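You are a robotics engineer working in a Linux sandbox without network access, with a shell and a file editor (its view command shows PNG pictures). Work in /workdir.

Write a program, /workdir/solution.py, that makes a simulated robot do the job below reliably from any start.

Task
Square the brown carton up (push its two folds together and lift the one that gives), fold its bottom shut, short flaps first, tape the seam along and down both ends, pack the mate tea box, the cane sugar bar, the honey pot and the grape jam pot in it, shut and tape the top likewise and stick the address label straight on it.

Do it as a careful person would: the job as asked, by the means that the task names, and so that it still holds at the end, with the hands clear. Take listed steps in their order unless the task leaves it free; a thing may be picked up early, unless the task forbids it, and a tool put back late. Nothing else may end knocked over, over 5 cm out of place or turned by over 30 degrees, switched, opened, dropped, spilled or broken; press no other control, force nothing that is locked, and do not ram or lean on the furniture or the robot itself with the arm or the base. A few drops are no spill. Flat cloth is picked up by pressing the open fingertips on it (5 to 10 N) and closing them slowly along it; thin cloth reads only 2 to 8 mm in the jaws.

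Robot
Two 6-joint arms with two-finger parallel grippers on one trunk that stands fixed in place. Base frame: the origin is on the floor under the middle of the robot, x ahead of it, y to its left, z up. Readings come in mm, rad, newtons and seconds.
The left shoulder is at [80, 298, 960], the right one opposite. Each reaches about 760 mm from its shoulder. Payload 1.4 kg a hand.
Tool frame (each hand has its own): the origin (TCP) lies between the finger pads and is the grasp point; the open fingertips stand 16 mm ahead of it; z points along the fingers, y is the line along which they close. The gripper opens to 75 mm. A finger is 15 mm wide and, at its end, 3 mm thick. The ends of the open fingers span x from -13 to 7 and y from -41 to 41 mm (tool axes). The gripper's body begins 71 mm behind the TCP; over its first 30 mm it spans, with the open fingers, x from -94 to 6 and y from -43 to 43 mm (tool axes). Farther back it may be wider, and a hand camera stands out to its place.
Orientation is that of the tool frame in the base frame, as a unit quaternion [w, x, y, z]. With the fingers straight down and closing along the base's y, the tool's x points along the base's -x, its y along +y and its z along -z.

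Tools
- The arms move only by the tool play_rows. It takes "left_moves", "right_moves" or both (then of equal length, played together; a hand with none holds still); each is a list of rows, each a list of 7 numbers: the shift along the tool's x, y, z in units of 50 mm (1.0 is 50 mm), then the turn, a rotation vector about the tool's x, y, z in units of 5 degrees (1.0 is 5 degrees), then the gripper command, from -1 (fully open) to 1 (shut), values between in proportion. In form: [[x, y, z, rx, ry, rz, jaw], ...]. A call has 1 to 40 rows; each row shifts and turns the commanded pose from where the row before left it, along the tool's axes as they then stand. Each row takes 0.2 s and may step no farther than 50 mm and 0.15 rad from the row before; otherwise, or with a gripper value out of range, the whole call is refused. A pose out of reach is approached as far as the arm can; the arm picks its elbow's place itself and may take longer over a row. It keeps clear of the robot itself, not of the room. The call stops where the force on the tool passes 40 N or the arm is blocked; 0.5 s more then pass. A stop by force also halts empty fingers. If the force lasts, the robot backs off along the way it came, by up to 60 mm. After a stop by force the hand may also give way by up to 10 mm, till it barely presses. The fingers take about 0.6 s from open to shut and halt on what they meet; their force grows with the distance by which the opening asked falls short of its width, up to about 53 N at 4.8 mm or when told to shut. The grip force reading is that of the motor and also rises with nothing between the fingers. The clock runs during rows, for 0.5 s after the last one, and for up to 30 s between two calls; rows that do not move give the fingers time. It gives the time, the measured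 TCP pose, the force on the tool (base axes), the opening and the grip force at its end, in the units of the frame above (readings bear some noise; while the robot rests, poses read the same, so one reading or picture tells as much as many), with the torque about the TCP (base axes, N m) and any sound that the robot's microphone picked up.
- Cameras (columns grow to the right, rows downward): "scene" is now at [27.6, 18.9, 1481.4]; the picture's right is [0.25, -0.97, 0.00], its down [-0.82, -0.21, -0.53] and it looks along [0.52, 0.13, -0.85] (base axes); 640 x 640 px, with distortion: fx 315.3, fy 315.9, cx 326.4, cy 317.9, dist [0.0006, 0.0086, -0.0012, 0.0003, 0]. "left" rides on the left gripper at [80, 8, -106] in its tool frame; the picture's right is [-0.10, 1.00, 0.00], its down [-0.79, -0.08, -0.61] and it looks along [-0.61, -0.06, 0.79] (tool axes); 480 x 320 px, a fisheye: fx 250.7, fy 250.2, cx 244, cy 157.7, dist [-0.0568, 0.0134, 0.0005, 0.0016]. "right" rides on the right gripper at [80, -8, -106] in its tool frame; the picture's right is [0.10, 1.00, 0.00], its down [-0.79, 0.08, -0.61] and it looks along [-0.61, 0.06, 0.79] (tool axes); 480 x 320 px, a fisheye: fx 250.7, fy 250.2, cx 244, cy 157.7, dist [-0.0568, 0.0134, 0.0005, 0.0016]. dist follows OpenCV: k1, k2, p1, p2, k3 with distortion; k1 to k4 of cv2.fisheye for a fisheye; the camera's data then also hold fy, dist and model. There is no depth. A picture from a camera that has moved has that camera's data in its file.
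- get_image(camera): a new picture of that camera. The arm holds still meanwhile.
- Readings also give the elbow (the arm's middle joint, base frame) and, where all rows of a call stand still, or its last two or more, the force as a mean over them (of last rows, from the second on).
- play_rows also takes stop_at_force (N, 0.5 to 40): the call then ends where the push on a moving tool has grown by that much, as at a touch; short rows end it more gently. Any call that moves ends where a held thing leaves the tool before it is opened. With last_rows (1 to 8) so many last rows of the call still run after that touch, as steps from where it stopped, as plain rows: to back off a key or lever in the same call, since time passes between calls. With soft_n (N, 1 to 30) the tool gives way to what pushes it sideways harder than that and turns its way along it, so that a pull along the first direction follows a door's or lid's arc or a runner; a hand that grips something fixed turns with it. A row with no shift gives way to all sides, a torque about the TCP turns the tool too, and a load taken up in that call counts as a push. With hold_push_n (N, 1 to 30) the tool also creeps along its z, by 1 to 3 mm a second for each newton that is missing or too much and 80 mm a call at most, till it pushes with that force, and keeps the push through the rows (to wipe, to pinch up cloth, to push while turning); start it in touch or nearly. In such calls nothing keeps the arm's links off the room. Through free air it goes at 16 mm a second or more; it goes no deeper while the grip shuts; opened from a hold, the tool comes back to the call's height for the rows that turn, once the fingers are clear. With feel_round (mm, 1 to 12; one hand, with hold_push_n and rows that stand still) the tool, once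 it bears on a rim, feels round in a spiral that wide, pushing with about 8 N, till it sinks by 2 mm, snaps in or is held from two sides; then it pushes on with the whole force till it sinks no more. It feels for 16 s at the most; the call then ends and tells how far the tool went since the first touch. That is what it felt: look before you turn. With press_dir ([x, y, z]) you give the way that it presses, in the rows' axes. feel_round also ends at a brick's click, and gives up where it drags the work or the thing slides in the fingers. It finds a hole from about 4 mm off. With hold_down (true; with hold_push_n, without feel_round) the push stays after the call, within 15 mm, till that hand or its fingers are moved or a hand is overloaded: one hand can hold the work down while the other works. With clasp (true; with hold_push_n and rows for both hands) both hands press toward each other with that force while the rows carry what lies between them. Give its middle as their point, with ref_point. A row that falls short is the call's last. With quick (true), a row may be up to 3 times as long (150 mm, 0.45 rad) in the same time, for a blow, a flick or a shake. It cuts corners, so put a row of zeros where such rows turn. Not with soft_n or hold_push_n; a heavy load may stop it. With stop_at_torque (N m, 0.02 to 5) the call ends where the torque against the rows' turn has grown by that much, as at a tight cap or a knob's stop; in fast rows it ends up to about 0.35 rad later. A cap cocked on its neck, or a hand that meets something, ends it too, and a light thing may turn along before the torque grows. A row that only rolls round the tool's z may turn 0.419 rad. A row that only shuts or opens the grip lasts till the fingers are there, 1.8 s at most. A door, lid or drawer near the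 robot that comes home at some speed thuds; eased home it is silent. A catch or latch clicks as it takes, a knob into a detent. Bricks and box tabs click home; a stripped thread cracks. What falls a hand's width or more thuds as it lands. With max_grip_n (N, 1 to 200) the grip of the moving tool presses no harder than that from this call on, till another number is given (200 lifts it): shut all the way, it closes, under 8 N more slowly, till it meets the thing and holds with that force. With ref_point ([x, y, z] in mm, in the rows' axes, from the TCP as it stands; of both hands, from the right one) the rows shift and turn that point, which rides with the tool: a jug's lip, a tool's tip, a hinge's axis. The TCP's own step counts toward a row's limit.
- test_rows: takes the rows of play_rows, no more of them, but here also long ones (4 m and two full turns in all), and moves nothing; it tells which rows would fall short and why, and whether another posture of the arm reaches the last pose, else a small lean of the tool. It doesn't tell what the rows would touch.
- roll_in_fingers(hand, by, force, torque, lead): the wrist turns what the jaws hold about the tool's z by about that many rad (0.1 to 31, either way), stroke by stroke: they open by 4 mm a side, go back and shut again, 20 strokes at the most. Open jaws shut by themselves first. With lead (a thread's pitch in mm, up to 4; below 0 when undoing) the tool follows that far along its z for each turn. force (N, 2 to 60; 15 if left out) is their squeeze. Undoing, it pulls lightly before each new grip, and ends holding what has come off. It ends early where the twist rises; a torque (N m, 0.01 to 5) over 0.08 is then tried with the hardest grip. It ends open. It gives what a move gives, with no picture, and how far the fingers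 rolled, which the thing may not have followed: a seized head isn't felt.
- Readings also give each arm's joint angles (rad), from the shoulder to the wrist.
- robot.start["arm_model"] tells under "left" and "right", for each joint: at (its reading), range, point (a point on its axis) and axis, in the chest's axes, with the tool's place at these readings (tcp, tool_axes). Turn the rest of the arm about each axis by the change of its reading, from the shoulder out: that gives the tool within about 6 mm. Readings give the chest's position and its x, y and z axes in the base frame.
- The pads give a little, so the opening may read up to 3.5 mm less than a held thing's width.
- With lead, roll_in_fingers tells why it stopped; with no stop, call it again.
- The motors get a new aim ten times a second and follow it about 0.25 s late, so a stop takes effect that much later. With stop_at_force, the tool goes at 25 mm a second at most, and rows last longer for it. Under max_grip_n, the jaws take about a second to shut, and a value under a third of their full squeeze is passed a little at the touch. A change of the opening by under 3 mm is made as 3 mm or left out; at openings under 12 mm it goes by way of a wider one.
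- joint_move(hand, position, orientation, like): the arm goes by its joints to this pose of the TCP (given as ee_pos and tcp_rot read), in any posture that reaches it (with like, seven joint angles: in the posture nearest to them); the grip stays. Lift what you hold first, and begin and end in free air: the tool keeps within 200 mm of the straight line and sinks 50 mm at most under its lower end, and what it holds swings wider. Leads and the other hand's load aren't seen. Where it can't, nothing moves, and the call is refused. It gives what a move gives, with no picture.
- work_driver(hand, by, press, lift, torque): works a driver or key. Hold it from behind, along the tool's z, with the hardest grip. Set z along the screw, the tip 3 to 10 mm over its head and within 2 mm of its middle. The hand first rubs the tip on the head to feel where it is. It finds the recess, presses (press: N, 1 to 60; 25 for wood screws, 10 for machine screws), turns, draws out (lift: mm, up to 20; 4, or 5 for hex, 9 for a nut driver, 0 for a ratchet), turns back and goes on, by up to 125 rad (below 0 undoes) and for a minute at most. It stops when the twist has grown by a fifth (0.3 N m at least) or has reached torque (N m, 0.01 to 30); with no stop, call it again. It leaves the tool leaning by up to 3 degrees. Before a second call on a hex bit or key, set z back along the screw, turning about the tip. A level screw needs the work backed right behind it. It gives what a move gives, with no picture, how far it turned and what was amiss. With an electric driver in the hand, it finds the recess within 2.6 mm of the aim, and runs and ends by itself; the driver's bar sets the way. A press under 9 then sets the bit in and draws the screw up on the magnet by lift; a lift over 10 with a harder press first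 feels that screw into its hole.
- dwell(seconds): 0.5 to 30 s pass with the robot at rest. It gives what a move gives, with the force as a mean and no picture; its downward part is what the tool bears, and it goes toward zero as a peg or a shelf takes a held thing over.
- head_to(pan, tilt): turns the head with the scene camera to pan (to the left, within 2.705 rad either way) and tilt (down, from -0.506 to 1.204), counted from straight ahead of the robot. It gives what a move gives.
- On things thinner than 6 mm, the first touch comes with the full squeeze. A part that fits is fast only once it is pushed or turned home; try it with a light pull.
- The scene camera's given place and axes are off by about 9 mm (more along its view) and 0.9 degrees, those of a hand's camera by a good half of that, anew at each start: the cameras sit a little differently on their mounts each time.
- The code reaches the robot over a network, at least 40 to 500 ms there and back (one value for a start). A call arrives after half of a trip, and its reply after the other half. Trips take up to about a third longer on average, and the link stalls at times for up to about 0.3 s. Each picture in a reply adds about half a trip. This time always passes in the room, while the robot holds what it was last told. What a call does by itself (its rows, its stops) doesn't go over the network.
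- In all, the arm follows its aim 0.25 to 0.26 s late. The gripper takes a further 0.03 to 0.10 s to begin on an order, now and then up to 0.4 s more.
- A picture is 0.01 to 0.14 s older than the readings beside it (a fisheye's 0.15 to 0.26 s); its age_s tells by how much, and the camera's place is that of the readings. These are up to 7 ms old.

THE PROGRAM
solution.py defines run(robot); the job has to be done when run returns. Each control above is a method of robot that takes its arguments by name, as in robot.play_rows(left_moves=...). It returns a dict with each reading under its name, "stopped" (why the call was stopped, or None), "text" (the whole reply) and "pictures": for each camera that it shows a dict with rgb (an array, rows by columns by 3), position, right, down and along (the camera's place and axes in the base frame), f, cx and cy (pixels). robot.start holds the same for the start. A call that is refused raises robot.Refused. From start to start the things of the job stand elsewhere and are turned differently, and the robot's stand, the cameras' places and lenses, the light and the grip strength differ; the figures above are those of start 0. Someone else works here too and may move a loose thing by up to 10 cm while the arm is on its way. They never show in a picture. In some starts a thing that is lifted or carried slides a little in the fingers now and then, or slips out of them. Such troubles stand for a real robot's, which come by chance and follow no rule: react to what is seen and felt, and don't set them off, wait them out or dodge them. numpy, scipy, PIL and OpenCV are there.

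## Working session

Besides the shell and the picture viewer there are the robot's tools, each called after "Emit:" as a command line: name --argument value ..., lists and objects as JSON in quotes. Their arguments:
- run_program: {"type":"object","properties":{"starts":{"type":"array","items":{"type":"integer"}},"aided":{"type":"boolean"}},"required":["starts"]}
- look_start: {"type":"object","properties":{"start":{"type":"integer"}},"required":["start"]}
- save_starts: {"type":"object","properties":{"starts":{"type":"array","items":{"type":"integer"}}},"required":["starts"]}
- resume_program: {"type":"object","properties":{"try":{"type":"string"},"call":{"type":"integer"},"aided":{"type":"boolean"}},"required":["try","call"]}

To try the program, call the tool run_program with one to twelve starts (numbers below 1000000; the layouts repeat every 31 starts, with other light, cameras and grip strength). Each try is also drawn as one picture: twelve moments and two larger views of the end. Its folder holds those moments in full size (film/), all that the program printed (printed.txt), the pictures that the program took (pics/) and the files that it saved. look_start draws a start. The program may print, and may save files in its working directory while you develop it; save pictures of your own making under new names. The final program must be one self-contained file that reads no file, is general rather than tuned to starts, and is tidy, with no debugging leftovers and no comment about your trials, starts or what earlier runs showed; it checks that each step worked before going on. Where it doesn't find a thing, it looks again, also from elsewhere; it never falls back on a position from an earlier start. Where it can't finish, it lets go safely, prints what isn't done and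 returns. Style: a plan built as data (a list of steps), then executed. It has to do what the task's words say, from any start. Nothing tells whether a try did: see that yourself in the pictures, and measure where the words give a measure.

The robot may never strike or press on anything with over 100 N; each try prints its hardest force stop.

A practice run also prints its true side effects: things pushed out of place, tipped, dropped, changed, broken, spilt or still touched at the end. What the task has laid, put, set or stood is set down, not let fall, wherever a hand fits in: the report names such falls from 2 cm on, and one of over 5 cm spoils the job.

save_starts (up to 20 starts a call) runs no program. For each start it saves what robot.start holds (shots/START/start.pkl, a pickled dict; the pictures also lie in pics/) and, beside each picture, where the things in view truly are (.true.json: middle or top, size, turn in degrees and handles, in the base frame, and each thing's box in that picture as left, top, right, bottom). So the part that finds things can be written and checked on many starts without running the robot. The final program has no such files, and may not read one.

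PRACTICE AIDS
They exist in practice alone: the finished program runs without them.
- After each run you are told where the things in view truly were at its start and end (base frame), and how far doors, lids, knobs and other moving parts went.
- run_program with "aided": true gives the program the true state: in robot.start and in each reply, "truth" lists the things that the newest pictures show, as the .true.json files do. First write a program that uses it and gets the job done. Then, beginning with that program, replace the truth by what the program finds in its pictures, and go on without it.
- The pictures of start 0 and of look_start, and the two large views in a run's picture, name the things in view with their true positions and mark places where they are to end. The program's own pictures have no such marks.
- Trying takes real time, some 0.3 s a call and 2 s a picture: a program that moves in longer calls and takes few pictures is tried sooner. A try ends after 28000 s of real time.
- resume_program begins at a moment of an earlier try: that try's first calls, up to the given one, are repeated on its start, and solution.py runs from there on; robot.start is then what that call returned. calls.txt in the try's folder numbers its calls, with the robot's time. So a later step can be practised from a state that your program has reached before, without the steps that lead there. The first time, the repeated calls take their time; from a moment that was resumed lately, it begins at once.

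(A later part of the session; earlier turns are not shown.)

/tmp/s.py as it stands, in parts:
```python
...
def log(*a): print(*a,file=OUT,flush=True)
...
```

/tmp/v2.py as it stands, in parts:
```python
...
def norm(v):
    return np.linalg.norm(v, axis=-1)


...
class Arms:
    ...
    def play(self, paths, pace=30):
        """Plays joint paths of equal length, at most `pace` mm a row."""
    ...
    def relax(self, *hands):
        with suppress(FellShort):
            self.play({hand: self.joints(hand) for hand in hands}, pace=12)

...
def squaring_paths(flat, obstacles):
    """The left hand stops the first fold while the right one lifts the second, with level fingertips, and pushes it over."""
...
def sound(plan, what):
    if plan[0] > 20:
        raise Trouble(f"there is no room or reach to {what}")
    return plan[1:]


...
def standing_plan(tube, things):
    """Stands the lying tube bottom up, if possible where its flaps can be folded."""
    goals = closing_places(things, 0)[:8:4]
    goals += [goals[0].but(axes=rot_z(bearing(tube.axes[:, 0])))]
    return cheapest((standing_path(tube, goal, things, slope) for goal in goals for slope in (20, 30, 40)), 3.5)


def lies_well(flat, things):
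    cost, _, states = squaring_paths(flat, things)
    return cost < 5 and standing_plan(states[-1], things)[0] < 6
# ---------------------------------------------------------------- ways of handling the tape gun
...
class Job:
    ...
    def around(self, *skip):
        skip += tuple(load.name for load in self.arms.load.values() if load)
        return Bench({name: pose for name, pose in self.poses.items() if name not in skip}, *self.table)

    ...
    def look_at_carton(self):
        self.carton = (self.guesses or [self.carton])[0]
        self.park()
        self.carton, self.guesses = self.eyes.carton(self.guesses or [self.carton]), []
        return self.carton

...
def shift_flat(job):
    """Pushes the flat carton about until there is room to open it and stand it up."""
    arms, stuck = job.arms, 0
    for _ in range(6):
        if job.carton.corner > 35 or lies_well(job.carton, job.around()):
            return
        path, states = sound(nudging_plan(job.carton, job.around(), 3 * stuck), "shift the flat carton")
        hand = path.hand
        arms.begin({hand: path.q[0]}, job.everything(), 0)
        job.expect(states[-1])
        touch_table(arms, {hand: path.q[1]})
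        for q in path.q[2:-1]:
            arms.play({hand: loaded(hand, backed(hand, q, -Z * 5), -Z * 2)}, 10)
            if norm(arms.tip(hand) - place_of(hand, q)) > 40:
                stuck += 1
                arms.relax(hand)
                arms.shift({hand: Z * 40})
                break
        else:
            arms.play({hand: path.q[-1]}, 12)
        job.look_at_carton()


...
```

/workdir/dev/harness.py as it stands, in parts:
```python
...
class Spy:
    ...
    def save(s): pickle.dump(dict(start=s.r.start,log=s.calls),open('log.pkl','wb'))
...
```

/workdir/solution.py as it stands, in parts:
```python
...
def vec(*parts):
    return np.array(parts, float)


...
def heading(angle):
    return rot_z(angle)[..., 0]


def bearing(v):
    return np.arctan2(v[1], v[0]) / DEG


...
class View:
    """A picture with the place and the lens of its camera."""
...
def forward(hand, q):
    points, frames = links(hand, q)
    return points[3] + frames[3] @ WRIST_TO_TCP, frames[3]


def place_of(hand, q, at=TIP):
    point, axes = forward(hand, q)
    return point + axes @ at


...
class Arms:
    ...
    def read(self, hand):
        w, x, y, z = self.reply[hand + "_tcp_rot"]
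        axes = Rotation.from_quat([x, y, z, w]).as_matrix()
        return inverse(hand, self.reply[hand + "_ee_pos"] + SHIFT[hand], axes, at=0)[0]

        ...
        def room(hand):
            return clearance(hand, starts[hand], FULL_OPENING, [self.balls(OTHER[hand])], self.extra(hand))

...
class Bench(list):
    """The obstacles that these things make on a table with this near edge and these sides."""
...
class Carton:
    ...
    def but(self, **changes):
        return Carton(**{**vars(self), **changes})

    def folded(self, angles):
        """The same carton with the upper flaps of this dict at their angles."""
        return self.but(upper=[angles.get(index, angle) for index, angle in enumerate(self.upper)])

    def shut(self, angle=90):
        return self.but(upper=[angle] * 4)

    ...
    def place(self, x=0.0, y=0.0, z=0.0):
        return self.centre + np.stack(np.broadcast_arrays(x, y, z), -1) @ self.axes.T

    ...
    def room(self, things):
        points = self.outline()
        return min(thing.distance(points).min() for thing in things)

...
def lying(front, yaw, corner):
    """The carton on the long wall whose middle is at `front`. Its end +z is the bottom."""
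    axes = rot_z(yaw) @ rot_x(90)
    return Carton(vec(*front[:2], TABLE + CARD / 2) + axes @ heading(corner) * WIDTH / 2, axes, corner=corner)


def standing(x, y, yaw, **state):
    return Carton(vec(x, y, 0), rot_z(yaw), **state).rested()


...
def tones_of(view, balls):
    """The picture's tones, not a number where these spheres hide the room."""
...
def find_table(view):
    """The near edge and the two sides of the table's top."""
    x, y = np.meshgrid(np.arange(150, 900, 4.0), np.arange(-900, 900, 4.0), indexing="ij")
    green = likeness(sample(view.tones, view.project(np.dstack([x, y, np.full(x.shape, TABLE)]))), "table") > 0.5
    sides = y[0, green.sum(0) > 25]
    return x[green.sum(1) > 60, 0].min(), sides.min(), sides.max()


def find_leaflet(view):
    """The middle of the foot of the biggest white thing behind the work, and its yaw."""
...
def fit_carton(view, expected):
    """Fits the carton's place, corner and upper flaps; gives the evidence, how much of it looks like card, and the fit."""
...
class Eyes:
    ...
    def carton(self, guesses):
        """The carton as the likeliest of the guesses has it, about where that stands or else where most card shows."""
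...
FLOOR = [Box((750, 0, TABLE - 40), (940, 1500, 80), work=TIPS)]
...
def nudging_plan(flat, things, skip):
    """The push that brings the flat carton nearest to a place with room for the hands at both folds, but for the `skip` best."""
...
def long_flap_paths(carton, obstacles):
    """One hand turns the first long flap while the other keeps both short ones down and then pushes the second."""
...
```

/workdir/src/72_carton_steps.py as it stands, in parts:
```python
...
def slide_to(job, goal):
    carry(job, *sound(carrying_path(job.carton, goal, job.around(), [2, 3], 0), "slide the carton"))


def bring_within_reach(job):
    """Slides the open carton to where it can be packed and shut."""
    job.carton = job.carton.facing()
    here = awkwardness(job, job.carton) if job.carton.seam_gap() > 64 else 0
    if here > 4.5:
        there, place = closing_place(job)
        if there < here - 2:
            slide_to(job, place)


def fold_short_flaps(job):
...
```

```bash
cd /workdir; cat /tmp/a.txt | cut -c1-60; cat > /tmp/c.py <<'EOF'
import sys,json,glob; sys.path.insert(0,'/workdir')
from solution import *
from PIL import Image
np.set_printoptions(precision=0,suppress=True,linewidth=170)
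def load(p):
    d=json.load(open(p[:-3]+'json')); d['rgb']=np.array(Image.open(p).convert('RGB')); v=View(d); v.camera='scene'
    v.tones=tones_of(v,[]); v.shades=np.where(np.isnan(v.tones),np.nan,v.rgb/100).astype(np.float32); return v
ps=sorted(glob.glob('/workdir/runs/123_start%s/pics/*_scene.png'%sys.argv[1]))
v=load(ps[2]); leaf=find_leaflet(v); tab=find_table(v); print('leaflet',leaf,'table',tab,flush=True)
if sys.argv[1]=='239':
    v=load(ps[-1]); c=fit_carton(v,standing(437,-16,-76,lower=[90]*4).folded({0:70,1:70}))[2]
    print(c.centre,bearing(c.axes[:,0]),c.corner,np.array(c.upper),flush=True)
    B=Bench({'label':vec(636,203,-2),'leaflet':leaf,'gun':vec(524,-520,40)},*tab)
    for k in (c,c.folded({2:0,3:0}),c.folded({2:12}),c.folded({3:12}),c.folded({2:-12}),c.folded({2:40}),c.folded({3:60})):
        e,b,t,p=long_flap_paths(k,FLOOR+B); print(np.array(k.upper),'%.1f'%e,[round(float(x.strain),1) for x in (b,t,p)],flush=True)
else:
    B=Bench({'label':vec(400,320,-3),'leaflet':leaf,'gun':vec(490,-520,40),'honey':vec(482,-346,0),'jam':vec(383,-323,0),'tea':vec(329,490,-87),'sugar':vec(512,492,-74)},*tab)
    for x,y,yaw in ((409,89,-66),(356,82,-64)):
        f=lying(vec(x,y,0),yaw,2); print('flat',f.centre,f.axes.round(1).tolist(),'room',f.room(B),flush=True)
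        for skip in (0,3):
            cost,path,st=nudging_plan(f,B,skip)
            print('%.1f'%cost,path.hand,len(st),st[-1].centre,bearing(st[-1].axes[:,0]),'tip',place_of(path.hand,path.q[1]),place_of(path.hand,path.q[-2]),forward(path.hand,path.q[1])[1][:,2].round(1).tolist(),flush=True)
EOF
(OMP_NUM_THREADS=1 timeout 25 python3 /tmp/c.py 219 > /tmp/d.txt 2>&1 &) ; OMP_NUM_THREADS=1 timeout 25 python3 /tmp/c.py 239; sleep 2; cat /tmp/d.txt
```

```text
437 -16 -76 63 2.5 [np.float64(0.1), np.float64(1.4), np.flo
437 -16 -76 80 2.5 [np.float64(0.1), np.float64(1.4), np.flo
437 -16 -68 63 2.7 [np.float64(0.0), np.float64(1.7), np.flo
437 -16 -68 80 2.7 [np.float64(0.0), np.float64(1.7), np.flo
450 -15 -76 63 1.9 [np.float64(0.1), np.float64(0.9), np.flo
450 -15 -76 80 1.9 [np.float64(0.1), np.float64(0.9), np.flo
450 -15 -68 63 2.7 [np.float64(0.0), np.float64(1.7), np.flo
450 -15 -68 80 2.7 [np.float64(0.0), np.float64(1.7), np.flo
430 -15 -76 63 3.0 [np.float64(0.2), np.float64(1.7), np.flo
430 -15 -76 80 3.0 [np.float64(0.2), np.float64(1.7), np.flo
460 -15 -76 63 1.5 [np.float64(0.0), np.float64(0.6), np.flo
460 -15 -76 80 1.5 [np.float64(0.0), np.float64(0.6), np.flo
437 -16 -82 63 2.2 [np.float64(0.0), np.float64(0.6), np.flo
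437 -16 -82 80 2.2 [np.float64(0.0), np.float64(0.6), np.flo
leaflet [ 718. -192.   -2.] table (np.float64(306.0), np.float64(-712.0), np.float64(600.0))
[446.  -1. 792.] -74.56297299909514 90.03081772810981 [65. 66. -2.  1.]
[65. 66. -2.  1.] 2.8 [0.1, 1.6, 0.0]
[65. 66.  0.  0.] 2.8 [0.1, 1.6, 0.0]
[65. 66. 12.  1.] 2.8 [0.1, 1.6, 0.0]
[65. 66. -2. 12.] 2.8 [0.1, 1.6, 0.0]
[ 65.  66. -12.   1.] 2.8 [0.1, 1.6, 0.0]
[65. 66. 40.  1.] 2.8 [0.1, 1.6, 0.0]
[65. 66. -2. 60.] 2.8 [0.1, 1.6, 0.0]
leaflet [713. -24.  16.] table (np.float64(258.0), np.float64(-632.0), np.float64(672.0))
flat [440.  19. 745.] [[0.4, 0.0, -0.9], [-0.9, 0.0, -0.4], [0.0, 1.0, 0.0]] room 16.116880068274853
0.1 left 6 [481. -73. 745.] -66.0 tip [357. 207. 742.] [402. 104. 742.] [0.1, -0.2, -1.0]
0.8 left 4 [385.  -6. 745.] -66.0 tip [569.  76. 742.] [503.  47. 742.] [0.2, -0.5, -0.9]
flat [390.  13. 745.] [[0.4, 0.0, -0.9], [-0.9, 0.0, -0.4], [0.0, 1.0, 0.0]] room 23.79945592716868
0.1 left 4 [416. -41. 745.] -64.0 tip [300. 198. 742.] [331. 133. 742.] [0.1, -0.2, -1.0]
0.8 left 2 [377.   6. 745.] -67.93447412965372 tip [551.   3. 742.] [526. -19. 742.] [0.2, -0.4, -0.9]
```

```bash
cd /workdir; python3 - <<'EOF'
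def rep(p,a,b):
    s=open(p).read(); assert s.count(a)==1,(p,a,s.count(a)); open(p,'w').write(s.replace(a,b))
p='src/72_carton_steps.py'
rep(p,'''    """Slides the open carton to where it can be packed and shut."""''','''    """Slides the open carton to where it can be packed and shut. It lags behind the soft arm, so later attempts aim beyond."""''')
rep(p,'''        if there < here - 2:
            slide_to(job, place)
''','''        if there < here - 2:
            beyond = heading(bearing(place.centre - job.carton.centre)) * min(12 * job.attempt, 30)
            slide_to(job, place.but(centre=place.centre + beyond))
''')
EOF
cat src/*.py > solution.py
timeout 15 python3 - <<'EOF'
import pickle,numpy as np
from scipy.spatial.transform import Rotation as R
np.set_printoptions(precision=0,suppress=True,linewidth=170)
L=pickle.load(open('/workdir/runs/116_start2/log.pkl','rb'))['log']
for c in L:
    if 'shift_flat' in c['where'] and c['n']<114:
        r=c['reply']; w,x,y,z=r['left_tcp_rot']; A=R.from_quat([x,y,z,w]).as_matrix()
        print(c['n'],c['where'][-3:],np.array(r['left_ee_pos'])+A@[-3,0,16],(A[:,2]*100),np.array(r['left_ft_force']),np.round(c['T'].get('brown carton',{}).get('centre',0)))
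EOF
sed -n 95,123p runs/123_start219/calls.txt | awk '{printf "%s:%s%s ", $1,$2,($4=="get_image"?"I":"")}'; grep -n "^def shift_flat" -A20 runs/116_start2/solution.py
```

```text
95:185.9 96:187.0 97:188.0 98:189.2 99:190.2 100:191.2 101:192.2 102:193.1 103:196.3 104:198.8 105:200.0 106:202.9 107:206.1 108:209.3 109:209.4I 110:211.3I 111:212.3I 112:218.3 113:220.2 114:221.0 115:222.7 116:223.7 117:225.0 118:226.2 119:227.7 120:229.0 121:233.1 122:233.2I 123:239.7 1943:def shift_flat(job):
1944-    """Pushes the flat carton about until there is room to open it and stand it up."""
1945-    arms = job.arms
1946-    for _ in range(6):
1947-        if job.carton.corner > 35 or lies_well(job.carton, job.around()):
1948-            return
1949-        path, states = sound(nudging_plan(job.carton, job.around()), "shift the flat carton")
1950-        hand = path.hand
1951-        arms.begin({hand: path.q[0]}, job.everything(), 0)
1952-        job.expect(states[-1])
1953-        touch_table(arms, {hand: path.q[1]})
1954-        arms.play({hand: [loaded(hand, backed(hand, q, -Z * 5), -Z * 2) for q in path.q[2:-1]]}, 10)
1955-        arms.play({hand: path.q[-1]}, 12)
1956-        job.look_at_carton()
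1957-
1958-
1959-def square_up(job):
1960-    """One hand stops the first fold; the other lifts the second and pushes harder and harder, till the carton opens.
1961-
1962-    That fold gives only to a push on its crease. So the lifting hand sets one finger on the table, and is opened
1963-    just so far that the other one stands at that height."""
```

```bash
cd /workdir; grep -h "TROUBLE\|STOP\|SHORT" runs/117_start126/out.txt | cut -c1-170 | head; timeout 20 python3 - <<'EOF'
import pickle,numpy as np
from scipy.spatial.transform import Rotation as R
np.set_printoptions(precision=0,suppress=True,linewidth=170)
L=pickle.load(open('/workdir/runs/117_start126/log.pkl','rb'))['log']
for c in L:
    if 'shift_flat' in c['where'] or 'touch_table' in c['where']:
        r=c['reply']; w,x,y,z=r['left_tcp_rot']; A=R.from_quat([x,y,z,w]).as_matrix()
        print(c['n'],c['where'][-4:-2],np.array(r['left_ee_pos'])+A@[-3,0,16],(A[:,2]*100),(A[:,1]*100),np.array(r['left_ft_force']),np.round(c['T'].get('brown carton',{}).get('centre',0)))
EOF
```

```text
#285 TROUBLE pack the tea: the tea is not where it was [('pack', 2744), ('pack', 2463), ('take_goods', 2409), ('confirm', 1901)]
90 ['_p', 'play'] [353. 201. 763.] [ 60. -17. -78.] [-22.  91. -36.] [ 1. -0.  1.] [409.  89. 742.]
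91 ['_p', 'play'] [353. 201. 762.] [ 60. -17. -78.] [-22.  91. -36.] [-0. -1.  0.] [409.  89. 742.]
92 ['_p', 'play'] [349. 202. 745.] [ 59. -17. -79.] [-22.  91. -36.] [-6.  4. 14.] [409.  89. 742.]
```

```bash
cd /workdir; timeout 20 python3 - <<'EOF'
import pickle,numpy as np
from scipy.spatial.transform import Rotation as R
np.set_printoptions(precision=0,suppress=True,linewidth=170)
L=pickle.load(open('/workdir/runs/117_start126/log.pkl','rb'))['log']
for c in L:
    if 88<c['n']<128:
        r=c['reply']; w,x,y,z=r['left_tcp_rot']; A=R.from_quat([x,y,z,w]).as_matrix()
        print(c['n'],c['name'][:4],c['where'][:3],np.array(r['left_ee_pos'])+A@[-3,0,16],(A[:,2]*100),np.array(r['left_ft_force']),np.round(c['T'].get('brown carton',{}).get('centre',0)))
EOF
```

```text
89 play ['stages', 'succeeds', 'square_up'] [355. 201. 819.] [ 60. -17. -78.] [ 0. -0.  0.] [409.  89. 742.]
90 play ['square_up', 'touch_table', '_p'] [353. 201. 763.] [ 60. -17. -78.] [ 1. -0.  1.] [409.  89. 742.]
91 play ['touch_table', 'settle', '_p'] [353. 201. 762.] [ 60. -17. -78.] [-0. -1.  0.] [409.  89. 742.]
92 play ['square_up', 'touch_table', '_p'] [349. 202. 745.] [ 59. -17. -79.] [-6.  4. 14.] [409.  89. 742.]
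93 play ['square_up', 'squeeze', '_p'] [348. 200. 746.] [ 59. -17. -79.] [-3.  3.  7.] [403. 106. 742.]
94 play ['square_up', 'squeeze', '_p'] [349. 200. 746.] [ 59. -18. -79.] [-6.  7.  9.] [402. 106. 742.]
95 play ['square_up', 'squeeze', '_p'] [348. 200. 746.] [ 59. -18. -79.] [-6.  8. 12.] [402. 106. 758.]
96 play ['gives', 'squeeze', '_p'] [349. 199. 746.] [ 59. -18. -78.] [-7. 10. 10.] [402. 107. 759.]
97 play ['gives', 'squeeze', '_p'] [349. 199. 747.] [ 59. -18. -78.] [-8. 10. 15.] [402. 107. 759.]
98 play ['gives', 'squeeze', '_p'] [349. 198. 747.] [ 59. -18. -78.] [-8. 13. 12.] [402. 107. 759.]
99 play ['gives', 'squeeze', '_p'] [349. 198. 747.] [ 59. -19. -78.] [-10.  14.  11.] [402. 107. 760.]
100 play ['gives', 'squeeze', '_p'] [349. 198. 747.] [ 59. -19. -78.] [-8. 14. 11.] [402. 107. 759.]
101 play ['gives', 'squeeze', '_p'] [350. 197. 747.] [ 60. -19. -78.] [-13.  18.  13.] [402. 107. 759.]
102 play ['gives', 'squeeze', '_p'] [350. 197. 748.] [ 60. -19. -78.] [-12.  20.  16.] [402. 107. 760.]
103 play ['gives', 'squeeze', '_p'] [349. 195. 748.] [ 60. -20. -78.] [-8. 19.  6.] [402. 104. 744.]
104 play ['square_up', 'squeeze', '_p'] [348. 198. 746.] [ 59. -19. -79.] [-8.  7. 11.] [402. 103. 746.]
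105 play ['square_up', 'squeeze', '_p'] [348. 198. 746.] [ 59. -18. -79.] [-6.  6. 12.] [402. 102. 744.]
106 play ['square_up', 'squeeze', '_p'] [348. 199. 746.] [ 59. -19. -79.] [-3.  3.  8.] [402. 102. 744.]
107 play ['square_up', 'squeeze', '_p'] [348. 199. 745.] [ 59. -18. -79.] [-6.  4. 10.] [402. 101. 745.]
108 play ['square_up', 'squeeze', '_p'] [348. 199. 745.] [ 59. -18. -79.] [-7.  7. 12.] [403. 101. 745.]
109 play ['square_up', 'squeeze', '_p'] [348. 201. 745.] [ 59. -18. -79.] [-4.  2. 10.] [404. 102. 744.]
110 play ['square_up', 'squeeze', '_p'] [348. 201. 745.] [ 59. -18. -79.] [-5.  2. 12.] [404. 102. 743.]
111 play ['square_up', 'squeeze', '_p'] [330. 222. 746.] [ 55. -14. -82.] [-0. -1. -1.] [404. 102. 742.]
112 play ['square_up', 'shift', '_p'] [323. 242. 814.] [ 46. -15. -87.] [ 0. -0. -0.] [404. 102. 742.]
113 play ['park', 'travel', '_p'] [323. 242. 814.] [ 46. -15. -87.] [ 1. -0. -0.] [404. 102. 742.]
114 play ['park', 'travel', '_p'] [ 264.  444. 1026.] [ 21.  16. -97.] [-2. -1. -2.] [404. 102. 742.]
115 get_ ['look_at_carton', '_c', 'carton'] [ 264.  444. 1026.] [ 21.  16. -97.] [-2. -1. -2.] [404. 102. 742.]
116 play ['begin', 'travel', '_p'] [312. -49. 871.] [ 88. -31. -37.] [-0. -0.  2.] [404. 102. 742.]
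117 play ['stand_bottom_up', 'carry', '_p'] [428. -15. 940.] [ 88. -31. -37.] [ 0. -2. -2.] [422. 103. 783.]
118 play ['stand_bottom_up', 'carry', 'pinch'] [428. -15. 941.] [ 88. -31. -37.] [ 0. -0.  1.] [421. 103. 796.]
119 play ['stand_bottom_up', 'carry', '_p'] [517. -51. 996.] [ 32. -59. -74.] [-6.  3. -4.] [374. -13. 883.]
120 play ['stand_bottom_up', 'carry', '_p'] [516. -50. 977.] [ 31. -58. -75.] [ 1. -1.  3.] [371. -10. 870.]
121 play ['carry', 'relax', '_p'] [516. -51. 979.] [ 31. -58. -75.] [ 6. -2.  2.] [372. -10. 870.]
122 play ['succeeds', 'stand_bottom_up', 'carry'] [516. -50. 978.] [ 31. -58. -75.] [-1.  0. -0.] [374.  -4. 866.]
123 play ['stand_bottom_up', 'carry', '_p'] [ 509.  -34. 1016.] [ 30. -58. -76.] [-2.  1. -2.] [374.  -4. 866.]
124 play ['park', 'travel', '_p'] [ 262.  444. 1032.] [ 22.  17. -96.] [1. 0. 2.] [374.  -4. 866.]
125 get_ ['look_at_carton', '_c', 'carton'] [ 262.  444. 1032.] [ 22.  17. -96.] [1. 0. 2.] [374.  -4. 866.]
126 play ['begin', 'travel', '_p'] [ 262.  443. 1032.] [ 22.  16. -96.] [1. 0. 0.] [374.  -4. 866.]
127 play ['begin', 'travel', '_p'] [ 386.   80. 1018.] [ 50. -12. -86.] [-2.  2. -3.] [374.  -4. 866.]
```

```bash
cd /workdir; python3 - <<'EOF'
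def rep(p,a,b):
    s=open(p).read(); assert s.count(a)==1,(p,a,s.count(a)); open(p,'w').write(s.replace(a,b))
p='src/72_carton_steps.py'
rep(p,'''    """Pushes the flat carton about until there is room to open it and stand it up."""''','''    """Pushes the flat carton about until there is room to open it and stand it up; where it won't budge, less room will do."""''')
rep(p,'''        if job.carton.corner > 35 or lies_well(job.carton, job.around()):
            return
        path, states = sound(nudging_plan(job.carton, job.around(), 3 * stuck), "shift the flat carton")
''','''        flat = job.carton
        if flat.corner > 35 or lies_well(flat, job.around(), 12 * bool(stuck)):
            return
        path, states = sound(nudging_plan(flat, job.around(), 3 * stuck), "shift the flat carton")
''')
rep(p,'''                stuck += 1
                arms.relax(hand)''','''                arms.relax(hand)''')
rep(p,'''            arms.play({hand: path.q[-1]}, 12)
        job.look_at_carton()
''','''            arms.play({hand: path.q[-1]}, 12)
        stuck += int(norm(job.look_at_carton().centre - flat.centre) < 0.4 * norm(states[-1].centre - flat.centre))
''')
rep('src/60_plans.py','''def lies_well(flat, things):
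    cost, _, states = squaring_paths(flat, things)
    return cost < 5 and standing_plan(states[-1], things)[0] < 6''','''def lies_well(flat, things, slack=0):
    cost, _, states = squaring_paths(flat, things)
    return cost < 5 + slack and standing_plan(states[-1], things)[0] < 6 + slack''')
EOF
cat src/*.py > solution.py; python3 -c "
import solution as s; print(s.heading(s.bearing(s.vec(0,0,0))), s.heading(s.bearing(s.vec(3,4,0))))"; diff /tmp/v2.py solution.py; cp solution.py /tmp/v3.py
```

```text
[1. 0. 0.] [0.6 0.8 0. ]
1577c1577
< def lies_well(flat, things):
---
> def lies_well(flat, things, slack=0):
1579c1579
<     return cost < 5 and standing_plan(states[-1], things)[0] < 6
---
>     return cost < 5 + slack and standing_plan(states[-1], things)[0] < 6 + slack
1972c1972
<     """Pushes the flat carton about until there is room to open it and stand it up."""
---
>     """Pushes the flat carton about until there is room to open it and stand it up; where it won't budge, less room will do."""
1975c1975,1976
<         if job.carton.corner > 35 or lies_well(job.carton, job.around()):
---
>         flat = job.carton
>         if flat.corner > 35 or lies_well(flat, job.around(), 12 * bool(stuck)):
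1977c1978
<         path, states = sound(nudging_plan(job.carton, job.around(), 3 * stuck), "shift the flat carton")
---
>         path, states = sound(nudging_plan(flat, job.around(), 3 * stuck), "shift the flat carton")
1985d1985
<                 stuck += 1
1991c1991
<         job.look_at_carton()
---
>         stuck += int(norm(job.look_at_carton().centre - flat.centre) < 0.4 * norm(states[-1].centre - flat.centre))
2111c2111
<     """Slides the open carton to where it can be packed and shut."""
---
>     """Slides the open carton to where it can be packed and shut. It lags behind the soft arm, so later attempts aim beyond."""
2117c2117,2118
<             slide_to(job, place)
---
>             beyond = heading(bearing(place.centre - job.carton.centre)) * min(12 * job.attempt, 30)
>             slide_to(job, place.but(centre=place.centre + beyond))
```

Emit:
run_program --starts '[270,250,249,252,255,259,265,272]'

```text
start 270: the program ran to its end; ended at 1439 s after 664 calls; force stops 0; side effects: none; picture: runs/124_start270/film.png
truly, at the start (base frame, mm): mate tea box middle [398.0, 176.0, 761.0], turned -141.0 degrees; brown carton inside top [494.0, -1.0, 818.0], turned -119.0 degrees; cane sugar bar middle [526.0, 342.0, 758.0], turned -47.0 degrees; honey pot middle [386.0, -330.0, 763.0], turned 79.0 degrees; grape jam pot middle [526.0, -347.0, 763.0], turned -152.0 degrees; address label middle [636.0, 203.0, 815.0], turned -92.0 degrees; brown carton back bottom flap middle [383.0, -111.0, 751.0], turned to 0.0 degrees (shut 90.0, open 0.0); brown carton back wall middle [461.0, -154.0, 751.0], turned to 178.0 degrees (shut 90.0, open 0.0); brown carton front bottom flap middle [455.0, 20.0, 742.0], turned to 0.0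 degrees (shut 90.0, open 0.0); brown carton back top flap middle [539.0, -196.0, 751.0], turned to 0.0 degrees (shut 90.0, open 0.0); brown carton left bottom flap middle [475.0, 49.0, 748.0], turned to 0.0 degrees (shut 90.0, open 0.0); brown carton left wall middle [550.0, 8.0, 748.0], turned to 2.0 degrees (shut 90.0, open 0.0); brown carton left top flap middle [624.0, -32.0, 748.0], turned to 0.0 degrees (shut 90.0, open 0.0); label feeder middle [662.0, 202.0, 777.0], turned -92.0 degrees; red tape gun middle [503.0, -466.0, 769.0], turned 2.0 degrees
truly, at the end (base frame, mm): brown carton middle [419.0, -82.0, 792.0], turned 151.0 degrees; brown carton inside top [456.0, -15.0, 748.0], turned 151.0 degrees; cane sugar bar middle [492.0, -67.0, 765.0], turned -30.0 degrees; address label middle [465.0, 10.0, 845.0], turned -119.0 degrees; red tape gun middle [506.0, -468.0, 769.0], turned 1.0 degrees
truly, parts that move: brown carton back bottom flap turns from 90 (shut) to 0 (open) degrees: 0 at the start, -4.1 to 90.3 on the way, 90 at the end; brown carton back wall turns from 90 (shut) to 0 (open) degrees: 178 at the start, 45 to 178 on the way, 90.2 at the end; brown carton front bottom flap turns from 90 (shut) to 0 (open) degrees: 0 at the start, -10.9 to 90.3 on the way, 90 at the end; brown carton back top flap turns from 90 (shut) to 0 (open) degrees: 0 at the start, -4.6 to 90.3 on the way, 90 at the end; brown carton left bottom flap turns from 90 (shut) to 0 (open) degrees: 0 at the start, 0 to 143.9 on the way, 89.7 at the end; brown carton left wall turns from 90 (shut) to 0 (open) degrees: 2 at the start, 2 to 135 on the way, 89.8 at the end; brown carton left top flap turns from 90 (shut) to 0 (open) degrees: 0 at the start, -1.4 to 124.1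 on the way, 90 at the end; brown carton front top flap turns from 90 (shut) to 0 (open) degrees: 0 at the start, -1.5 to 90.3 on the way, 90 at the end
The carton is packed, taped and labelled.

start 250: the program ran to its end; ended at 1410 s after 644 calls; force stops 0; side effects: none; picture: runs/124_start250/film.png
truly, at the start (base frame, mm): brown carton middle [409.0, 89.0, 742.0], turned -66.0 degrees; mate tea box middle [329.0, 490.0, 761.0], turned -87.0 degrees; brown carton inside top [368.0, 71.0, 818.0], turned -66.0 degrees; cane sugar bar middle [512.0, 492.0, 758.0], turned -74.0 degrees; honey pot middle [553.0, -250.0, 763.0], turned -73.0 degrees; grape jam pot middle [368.0, -206.0, 763.0], turned 76.0 degrees; address label middle [400.0, 320.0, 815.0], turned -93.0 degrees; brown carton front bottom flap middle [328.0, 53.0, 742.0], turned to 0.0 degrees (shut 90.0, open 0.0); brown carton left bottom flap middle [317.0, 86.0, 748.0], turned to 0.0 degrees (shut 90.0, open 0.0); brown carton back bottom flap middle [389.0, -84.0, 751.0], turned to 0.0 degrees (shut 90.0, open 0.0); label feeder middle [426.0, 319.0, 777.0], turned -93.0 degrees; brown carton left wall middle [395.0, 121.0, 748.0], turned to 2.0 degrees (shut 90.0, open 0.0); brown carton back wall middle [470.0, -48.0, 751.0], turned to 178.0 degrees (shut 90.0, open 0.0); brown carton left top flap middle [472.0, 156.0, 748.0], turned to 0.0 degrees (shut 90.0, open 0.0); brown carton front top flap middle [490.0, 126.0, 742.0], turned to 0.0 degrees (shut 90.0, open 0.0); brown carton back top flap middle [551.0, -11.0, 751.0], turned to 0.0 degrees (shut 90.0, open 0.0)
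truly, at the end (base frame, mm): brown carton middle [408.0, -104.0, 792.0], turned 145.0 degrees; cane sugar bar middle [479.0, -94.0, 765.0], turned 144.0 degrees; address label middle [468.0, -22.0, 845.0], turned -125.0 degrees; label feeder middle [426.0, 319.0, 777.0], turned -93.0 degrees; red tape gun middle [452.0, -367.0, 769.0], turned 1.0 degrees
truly, parts that move: brown carton front bottom flap turns from 90 (shut) to 0 (open) degrees: 0 at the start, -1.5 to 90.3 on the way, 90 at the end; brown carton left bottom flap turns from 90 (shut) to 0 (open) degrees: 0 at the start, 0 to 145.1 on the way, 89.7 at the end; brown carton back bottom flap turns from 90 (shut) to 0 (open) degrees: 0 at the start, -2.9 to 90.3 on the way, 90 at the end; brown carton left wall turns from 90 (shut) to 0 (open) degrees: 2 at the start, 2 to 135 on the way, 89.4 at the end; brown carton back wall turns from 90 (shut) to 0 (open) degrees: 178 at the start, 45 to 178 on the way, 90.6 at the end; brown carton left top flap turns from 90 (shut) to 0 (open) degrees: 0 at the start, -1.6 to 122.4 on the way, 89.7 at the end; brown carton front top flap turns from 90 (shut) to 0 (open) degrees: 0 at the start, -0.8 to 90.3 on the way, 90 at the end; brown carton back top flap turns from 90 (shut) to 0 (open) degrees: 0 at the start, -0.2 to 90.2 on the way, 89.9 at the end
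Trouble in trying to make room for the work: stopped in row 6 (right hand): the held thing left the tool; the commanded pose is now the measured one.
Trouble in trying to tape the top: stopped in row 7 (right hand): the held thing left the tool; the commanded pose is now the measured one.
The carton is packed, taped and labelled.

start 249: the program ran to its end; ended at 1336 s after 595 calls; force stops 0; side effects: none; picture: runs/124_start249/film.png
truly, at the start (base frame, mm): mate tea box middle [411.0, 175.0, 761.0], turned 154.0 degrees; brown carton inside top [393.0, -9.0, 818.0], turned -93.0 degrees; cane sugar bar middle [467.0, 360.0, 758.0], turned -156.0 degrees; honey pot middle [390.0, -347.0, 763.0], turned -122.0 degrees; grape jam pot middle [509.0, -345.0, 763.0], turned 87.0 degrees; address label middle [577.0, 238.0, 815.0], turned -81.0 degrees; brown carton left bottom flap middle [355.0, 28.0, 748.0], turned to 0.0 degrees (shut 90.0, open 0.0); brown carton back bottom flap middle [340.0, -156.0, 751.0], turned to 0.0 degrees (shut 90.0, open 0.0); brown carton front bottom flap middle [349.0, -7.0, 742.0], turned to 0.0 degrees (shut 90.0, open 0.0); brown carton left wall middle [440.0, 23.0, 748.0], turned to 2.0 degrees (shut 90.0, open 0.0); brown carton back wall middle [429.0, -162.0, 751.0], turned to 178.0 degrees (shut 90.0, open 0.0); brown carton left top flap middle [525.0, 18.0, 748.0], turned to 0.0 degrees (shut 90.0, open 0.0); brown carton back top flap middle [518.0, -167.0, 751.0], turned to 0.0 degrees (shut 90.0, open 0.0); brown carton front top flap middle [527.0, -17.0, 742.0], turned to 0.0 degrees (shut 90.0, open 0.0); label feeder middle [602.0, 242.0, 777.0], turned -81.0 degrees
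truly, at the end (base frame, mm): brown carton middle [437.0, -60.0, 792.0], turned 155.0 degrees; brown carton inside top [469.0, 9.0, 748.0], turned 155.0 degrees; cane sugar bar middle [505.0, -43.0, 765.0], turned 154.0 degrees; address label middle [477.0, 37.0, 845.0], turned -114.0 degrees; red tape gun middle [501.0, -464.0, 769.0], turned 1.0 degrees
truly, parts that move: brown carton left bottom flap turns from 90 (shut) to 0 (open) degrees: 0 at the start, -0.2 to 141.9 on the way, 89.7 at the end; brown carton back bottom flap turns from 90 (shut) to 0 (open) degrees: 0 at the start, -4 to 90.3 on the way, 90 at the end; brown carton front bottom flap turns from 90 (shut) to 0 (open) degrees: 0 at the start, -1.5 to 90.3 on the way, 90 at the end; brown carton left wall turns from 90 (shut) to 0 (open) degrees: 2 at the start, 2 to 135 on the way, 89.8 at the end; brown carton back wall turns from 90 (shut) to 0 (open) degrees: 178 at the start, 45 to 178 on the way, 90.2 at the end; brown carton left top flap turns from 90 (shut) to 0 (open) degrees: 0 at the start, -2.4 to 126 on the way, 90 at the end; brown carton back top flap turns from 90 (shut) to 0 (open) degrees: 0 at the start, -2.2 to 90.3 on the way, 89.9 at the end; brown carton front top flap turns from 90 (shut) to 0 (open) degrees: 0 at the start, -0.9 to 90.3 on the way, 90.1 at the end
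Trouble in trying to pack the tea: the tea is not where it was.
The carton is packed, taped and labelled.

start 252: the program ran to its end; ended at 1496 s after 612 calls; force stops 0; side effects: none; picture: runs/124_start252/film.png
truly, at the start (base frame, mm): mate tea box middle [386.0, 377.0, 761.0], turned 143.0 degrees; brown carton inside top [480.0, -6.0, 818.0], turned -122.0 degrees; cane sugar bar middle [518.0, 379.0, 758.0], turned 147.0 degrees; honey pot middle [365.0, -343.0, 763.0], turned -125.0 degrees; grape jam pot middle [509.0, -342.0, 763.0], turned -100.0 degrees; address label middle [486.0, 195.0, 815.0], turned -68.0 degrees; brown carton back bottom flap middle [363.0, -110.0, 751.0], turned to 0.0 degrees (shut 90.0, open 0.0); brown carton right bottom flap middle [348.0, -142.0, 744.0], turned to -0.0 degrees (shut 90.0, open 0.0); brown carton back wall middle [438.0, -157.0, 751.0], turned to 178.0 degrees (shut 90.0, open 0.0); brown carton back top flap middle [514.0, -204.0, 751.0], turned to 0.0 degrees (shut 90.0, open 0.0); brown carton front bottom flap middle [442.0, 17.0, 742.0], turned to 0.0 degrees (shut 90.0, open 0.0); brown carton left bottom flap middle [464.0, 45.0, 748.0], turned to 0.0 degrees (shut 90.0, open 0.0); brown carton left wall middle [536.0, 0.0, 748.0], turned to 2.0 degrees (shut 90.0, open 0.0); brown carton front top flap middle [593.0, -77.0, 742.0], turned to 0.0 degrees (shut 90.0, open 0.0); brown carton left top flap middle [608.0, -45.0, 748.0], turned to 0.0 degrees (shut 90.0, open 0.0); red tape gun middle [503.0, -466.0, 769.0], turned 2.0 degrees
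truly, at the end (base frame, mm): brown carton middle [405.0, -108.0, 792.0], turned 149.0 degrees; cane sugar bar middle [472.0, -96.0, 765.0], turned 149.0 degrees; grape jam pot middle [437.0, 0.0, 769.0], turned 13.0 degrees; address label middle [452.0, -16.0, 845.0], turned -119.0 degrees; red tape gun middle [503.0, -472.0, 769.0], turned 0.0 degrees; label feeder middle [511.0, 205.0, 777.0], turned -68.0 degrees
truly, parts that move: brown carton back bottom flap turns from 90 (shut) to 0 (open) degrees: 0 at the start, -1.7 to 90.2 on the way, 90 at the end; brown carton right bottom flap turns from 90 (shut) to 0 (open) degrees: -0 at the start, -1.5 to 139 on the way, 89.7 at the end; brown carton back wall turns from 90 (shut) to 0 (open) degrees: 178 at the start, 45 to 178 on the way, 90.7 at the end; brown carton back top flap turns from 90 (shut) to 0 (open) degrees: 0 at the start, -0.7 to 90.3 on the way, 89.9 at the end; brown carton front bottom flap turns from 90 (shut) to 0 (open) degrees: 0 at the start, -1.5 to 90.3 on the way, 90 at the end; brown carton left bottom flap turns from 90 (shut) to 0 (open) degrees: 0 at the start, -2.1 to 137.5 on the way, 89.7 at the end; brown carton left wall turns from 90 (shut) to 0 (open) degrees: 2 at the start, 2 to 135 on the way, 89.3 at the end; brown carton front top flap turns from 90 (shut) to 0 (open) degrees: 0 at the start, -11.1 to 90.3 on the way, 90 at the end
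The carton is packed, taped and labelled.

start 255: the program ran to its end; ended at 1303 s after 595 calls; force stops 0; side effects: none; picture: runs/124_start255/film.png
truly, at the start (base frame, mm): brown carton middle [423.0, -26.0, 742.0], turned -88.0 degrees; mate tea box middle [441.0, 168.0, 761.0], turned -38.0 degrees; brown carton inside top [378.0, -28.0, 818.0], turned -88.0 degrees; cane sugar bar middle [389.0, 272.0, 758.0], turned 21.0 degrees; honey pot middle [370.0, -348.0, 763.0], turned 24.0 degrees; grape jam pot middle [580.0, -350.0, 763.0], turned -22.0 degrees; address label middle [602.0, 209.0, 815.0], turned -89.0 degrees; brown carton back bottom flap middle [340.0, -179.0, 751.0], turned to 0.0 degrees (shut 90.0, open 0.0); brown carton back wall middle [429.0, -176.0, 751.0], turned to 178.0 degrees (shut 90.0, open 0.0); brown carton front bottom flap middle [334.0, -30.0, 742.0], turned to 0.0 degrees (shut 90.0, open 0.0); brown carton back top flap middle [517.0, -173.0, 751.0], turned to 0.0 degrees (shut 90.0, open 0.0); brown carton left bottom flap middle [337.0, 6.0, 748.0], turned to 0.0 degrees (shut 90.0, open 0.0); brown carton left wall middle [422.0, 9.0, 748.0], turned to 2.0 degrees (shut 90.0, open 0.0); brown carton front top flap middle [512.0, -23.0, 742.0], turned to 0.0 degrees (shut 90.0, open 0.0); brown carton left top flap middle [507.0, 12.0, 748.0], turned to 0.0 degrees (shut 90.0, open 0.0); red tape gun middle [503.0, -466.0, 769.0], turned 2.0 degrees
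truly, at the end (base frame, mm): brown carton middle [409.0, -81.0, 792.0], turned 147.0 degrees; brown carton inside top [451.0, -17.0, 748.0], turned 147.0 degrees; cane sugar bar middle [483.0, -70.0, 765.0], turned -33.0 degrees; address label middle [464.0, 10.0, 845.0], turned -122.0 degrees; red tape gun middle [504.0, -466.0, 769.0], turned 0.0 degrees
truly, parts that move: brown carton back bottom flap turns from 90 (shut) to 0 (open) degrees: 0 at the start, -4.3 to 90.3 on the way, 90 at the end; brown carton back wall turns from 90 (shut) to 0 (open) degrees: 178 at the start, 45 to 178 on the way, 90.1 at the end; brown carton front bottom flap turns from 90 (shut) to 0 (open) degrees: 0 at the start, -1.5 to 90.3 on the way, 90 at the end; brown carton back top flap turns from 90 (shut) to 0 (open) degrees: 0 at the start, -0.7 to 90.3 on the way, 89.9 at the end; brown carton left bottom flap turns from 90 (shut) to 0 (open) degrees: 0 at the start, -0.8 to 142.9 on the way, 89.7 at the end; brown carton left wall turns from 90 (shut) to 0 (open) degrees: 2 at the start, 2 to 135 on the way, 90 at the end; brown carton front top flap turns from 90 (shut) to 0 (open) degrees: 0 at the start, -1.5 to 90.3 on the way, 90 at the end; brown carton left top flap turns from 90 (shut) to 0 (open) degrees: 0 at the start, -2.9 to 127.5 on the way, 89.7 at the end
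The carton is packed, taped and labelled.

start 259: the program ran to its end; ended at 1404 s after 653 calls; force stops 0; side effects: none; picture: runs/124_start259/film.png
truly, at the start (base frame, mm): brown carton middle [456.0, 29.0, 742.0], turned -74.0 degrees; mate tea box middle [385.0, 213.0, 761.0], turned -11.0 degrees; brown carton inside top [413.0, 17.0, 818.0], turned -74.0 degrees; cane sugar bar middle [394.0, 335.0, 758.0], turned 88.0 degrees; honey pot middle [345.0, -154.0, 763.0], turned -44.0 degrees; grape jam pot middle [603.0, -310.0, 763.0], turned 54.0 degrees; address label middle [570.0, 227.0, 815.0], turned -84.0 degrees; brown carton left bottom flap middle [365.0, 40.0, 748.0], turned to 0.0 degrees (shut 90.0, open 0.0); brown carton left wall middle [447.0, 63.0, 748.0], turned to 2.0 degrees (shut 90.0, open 0.0); brown carton front bottom flap middle [371.0, 5.0, 742.0], turned to 0.0 degrees (shut 90.0, open 0.0); brown carton left top flap middle [529.0, 86.0, 748.0], turned to 0.0 degrees (shut 90.0, open 0.0); brown carton front top flap middle [542.0, 53.0, 742.0], turned to 0.0 degrees (shut 90.0, open 0.0); label feeder middle [595.0, 230.0, 777.0], turned -84.0 degrees; red tape gun middle [504.0, -466.0, 769.0], turned 2.0 degrees; brown carton back bottom flap middle [411.0, -139.0, 751.0], turned to 0.0 degrees (shut 90.0, open 0.0); brown carton back wall middle [497.0, -115.0, 751.0], turned to 178.0 degrees (shut 90.0, open 0.0)
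truly, at the end (base frame, mm): brown carton middle [408.0, -84.0, 792.0], turned 147.0 degrees; brown carton inside top [450.0, -20.0, 748.0], turned 147.0 degrees; cane sugar bar middle [480.0, -78.0, 765.0], turned -32.0 degrees; address label middle [459.0, 5.0, 845.0], turned -123.0 degrees; red tape gun middle [505.0, -468.0, 769.0], turned 1.0 degrees
truly, parts that move: brown carton left bottom flap turns from 90 (shut) to 0 (open) degrees: 0 at the start, -0.3 to 144.1 on the way, 89.7 at the end; brown carton left wall turns from 90 (shut) to 0 (open) degrees: 2 at the start, 2 to 135 on the way, 89.1 at the end; brown carton front bottom flap turns from 90 (shut) to 0 (open) degrees: 0 at the start, -1.5 to 90.3 on the way, 90.1 at the end; brown carton left top flap turns from 90 (shut) to 0 (open) degrees: 0 at the start, -1.5 to 127.3 on the way, 89.7 at the end; brown carton front top flap turns from 90 (shut) to 0 (open) degrees: 0 at the start, -1.4 to 90.3 on the way, 90 at the end; brown carton back bottom flap turns from 90 (shut) to 0 (open) degrees: 0 at the start, -2.4 to 90.3 on the way, 90 at the end; brown carton back wall turns from 90 (shut) to 0 (open) degrees: 178 at the start, 45 to 178 on the way, 90.9 at the end; brown carton right bottom flap turns from 90 (shut) to 0 (open) degrees: -0 at the start, -1.2 to 138.7 on the way, 89.7 at the end
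Trouble in trying to make room for the work: the fingers missed the jam.
The carton is packed, taped and labelled.

start 265: the program ran to its end; ended at 1043 s after 535 calls; force stops 0; side effects: farm jam was dropped, not set down; grape jam pot was let fall 5 cm into its place; picture: runs/124_start265/film.png
truly, at the start (base frame, mm): brown carton middle [502.0, 126.0, 742.0], turned -73.0 degrees; mate tea box middle [474.0, 324.0, 761.0], turned -43.0 degrees; brown carton inside top [460.0, 113.0, 818.0], turned -73.0 degrees; cane sugar bar middle [500.0, 505.0, 758.0], turned 80.0 degrees; honey pot middle [414.0, -195.0, 763.0], turned -102.0 degrees; grape jam pot middle [546.0, -199.0, 763.0], turned -103.0 degrees; address label middle [688.0, 361.0, 815.0], turned -68.0 degrees; red tape gun middle [553.0, -316.0, 769.0], turned 2.0 degrees; brown carton right bottom flap middle [475.0, -75.0, 744.0], turned to -0.0 degrees (shut 90.0, open 0.0); brown carton back bottom flap middle [461.0, -43.0, 751.0], turned to 0.0 degrees (shut 90.0, open 0.0)
truly, at the end (base frame, mm): brown carton middle [365.0, -44.0, 792.0], turned 105.0 degrees; mate tea box middle [490.0, -52.0, 768.0], turned -76.0 degrees; cane sugar bar middle [426.0, -89.0, 765.0], turned -76.0 degrees; honey pot middle [400.0, 47.0, 770.0], turned 9.0 degrees; grape jam pot middle [628.0, -327.0, 763.0], turned -156.0 degrees; address label middle [688.0, 361.0, 815.0], turned -68.0 degrees; red tape gun middle [508.0, -535.0, 769.0], turned 40.0 degrees; brown carton left top flap middle [468.0, -134.0, 877.0], turned to -1.4 degrees (shut 90.0, open 0.0); brown carton right top flap middle [411.0, 84.0, 877.0], turned to -0.9 degrees (shut 90.0, open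 0.0); brown carton front top flap middle [364.0, -45.0, 881.0], turned to -1.5 degrees (shut 90.0, open 0.0); brown carton left wall middle [468.0, -133.0, 792.0], turned to 89.8 degrees (shut 90.0, open 0.0)
truly, parts that move: brown carton right bottom flap turns from 90 (shut) to 0 (open) degrees: -0 at the start, -1.3 to 139.7 on the way, 89.7 at the end; brown carton back bottom flap turns from 90 (shut) to 0 (open) degrees: 0 at the start, -2.3 to 90.3 on the way, 90 at the end; brown carton left wall turns from 90 (shut) to 0 (open) degrees: 2 at the start, 2 to 135 on the way, 89.8 at the end; brown carton left bottom flap turns from 90 (shut) to 0 (open) degrees: 0 at the start, -0.7 to 143.6 on the way, 89.7 at the end; brown carton left top flap turns from 90 (shut) to 0 (open) degrees: 0 at the start, -2.1 to 3 on the way, -1.4 at the end; brown carton front bottom flap turns from 90 (shut) to 0 (open) degrees: 0 at the start, -11.6 to 90.3 on the way, 90 at the end; brown carton front top flap turns from 90 (shut) to 0 (open) degrees: 0 at the start, -1.8 to 4.9 on the way, -1.5 at the end; brown carton back wall turns from 90 (shut) to 0 (open) degrees: 178 at the start, 45 to 178 on the way, 90.2 at the end
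Trouble in trying to make room for the work: stopped in row 6 (left hand): the held thing left the tool; the commanded pose is now the measured one.
Trouble in trying to pack the jam: the jam is not where it was.
Trouble in trying to pack the jam: stopped in row 6 (right hand): the held thing left the tool; the commanded pose is now the measured one.
Trouble in trying to pack the jam: there is no room or reach to move the jam.
Trouble in trying to pack the jam: stopped in row 6 (right hand): the held thing left the tool; the commanded pose is now the measured one.
Trouble in trying to pack the jam: there is no room or reach to move the jam.
Not done: pack the jam; fold the top shut; tape the top; put the tape gun back; stick the label on; make sure that the label is straight.

start 272: the program ran to its end; ended at 234 s after 135 calls; force stops 0; side effects: none; picture: runs/124_start272/film.png
truly, at the start (base frame, mm): mate tea box middle [502.0, 248.0, 761.0], turned 69.0 degrees; brown carton inside top [444.0, -3.0, 818.0], turned -94.0 degrees; cane sugar bar middle [409.0, 386.0, 758.0], turned -103.0 degrees; honey pot middle [399.0, -303.0, 763.0], turned -81.0 degrees; grape jam pot middle [541.0, -376.0, 763.0], turned -87.0 degrees; address label middle [701.0, 140.0, 815.0], turned -121.0 degrees; brown carton back bottom flap middle [389.0, -149.0, 751.0], turned to 0.0 degrees (shut 90.0, open 0.0); brown carton front bottom flap middle [400.0, 1.0, 742.0], turned to 0.0 degrees (shut 90.0, open 0.0); brown carton back wall middle [477.0, -155.0, 751.0], turned to 178.0 degrees (shut 90.0, open 0.0); brown carton left bottom flap middle [406.0, 35.0, 748.0], turned to 0.0 degrees (shut 90.0, open 0.0); brown carton left wall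 middle [491.0, 29.0, 748.0], turned to 2.0 degrees (shut 90.0, open 0.0); brown carton back top flap middle [566.0, -162.0, 751.0], turned to 0.0 degrees (shut 90.0, open 0.0); brown carton front top flap middle [577.0, -13.0, 742.0], turned to 0.0 degrees (shut 90.0, open 0.0); brown carton left top flap middle [576.0, 23.0, 748.0], turned to 0.0 degrees (shut 90.0, open 0.0)
truly, at the end (base frame, mm): brown carton middle [488.0, -6.0, 742.0], turned -94.0 degrees; mate tea box middle [469.0, 210.0, 766.0], turned 115.0 degrees; brown carton inside top [444.0, -3.0, 818.0], turned -94.0 degrees; cane sugar bar middle [409.0, 386.0, 758.0], turned -103.0 degrees; honey pot middle [399.0, -303.0, 763.0], turned -81.0 degrees; grape jam pot middle [541.0, -376.0, 763.0], turned -87.0 degrees; address label middle [701.0, 140.0, 815.0], turned -121.0 degrees; red tape gun middle [506.0, -531.0, 769.0], turned 41.0 degrees; brown carton right bottom flap middle [390.0, -184.0, 744.0], turned to -0.0 degrees (shut 90.0, open 0.0); brown carton back bottom flap middle [389.0, -149.0, 751.0], turned to 0.0 degrees (shut 90.0, open 0.0); brown carton right wall middle [475.0, -191.0, 744.0], turned to 2.0 degrees (shut 90.0, open 0.0)
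truly, parts that move: brown carton back bottom flap turns from 90 (shut) to 0 (open) degrees: 0 at the start, 0 to 0 on the way, 0 at the end; brown carton front bottom flap turns from 90 (shut) to 0 (open) degrees: 0 at the start, 0 to 0 on the way, 0 at the end; brown carton back wall turns from 90 (shut) to 0 (open) degrees: 178 at the start, 178 to 178 on the way, 178 at the end; brown carton left bottom flap turns from 90 (shut) to 0 (open) degrees: 0 at the start, 0 to 0 on the way, 0 at the end; brown carton left wall turns from 90 (shut) to 0 (open) degrees: 2 at the start, 2 to 2 on the way, 2 at the end; brown carton back top flap turns from 90 (shut) to 0 (open) degrees: 0 at the start, 0 to 0 on the way, 0 at the end; brown carton front top flap turns from 90 (shut) to 0 (open) degrees: 0 at the start, 0 to 0 on the way, 0 at the end; brown carton left top flap turns from 90 (shut) to 0 (open) degrees: 0 at the start, 0 to 0 on the way, 0 at the end
Trouble in trying to make room for the work: the fingers missed the tea.
Trouble in trying to make room for the work: the fingers missed the tea.
Trouble in trying to make room for the work: the fingers missed the tea.
Trouble in trying to make room for the work: the fingers missed the tea.
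Trouble in trying to make room for the work: the fingers missed the tea.
Not done: make room for the work; square the carton up; fold the bottom shut; tape the bottom; turn the carton over; pack the tea; pack the sugar; pack the honey; pack the jam; fold the top shut; tape the top; put the tape gun back; stick the label on; make sure that the label is straight.
```

```bash
cd /workdir; cmp solution.py /tmp/v3.py && echo same; python3 - <<'EOF'
from PIL import Image
import glob
m=Image.new('RGB',(1300,520))
for i,s in enumerate(('123_start222','123_start229','124_start270','124_start250','124_start249','124_start252','124_start255','124_start259','124_start265','124_start272')):
    p=sorted(glob.glob(f'runs/{s}/pics/*_scene.png'))[-1]
    box=(235,215,405,385) if i<8 else (170,150,500,480) if i==8 else (170,200,340,370)
    m.paste(Image.open(p).crop(box).resize((260,260),Image.LANCZOS),(i%5*260,i//5*260))
m.save('/tmp/m.png')
EOF
```

```text
same
```

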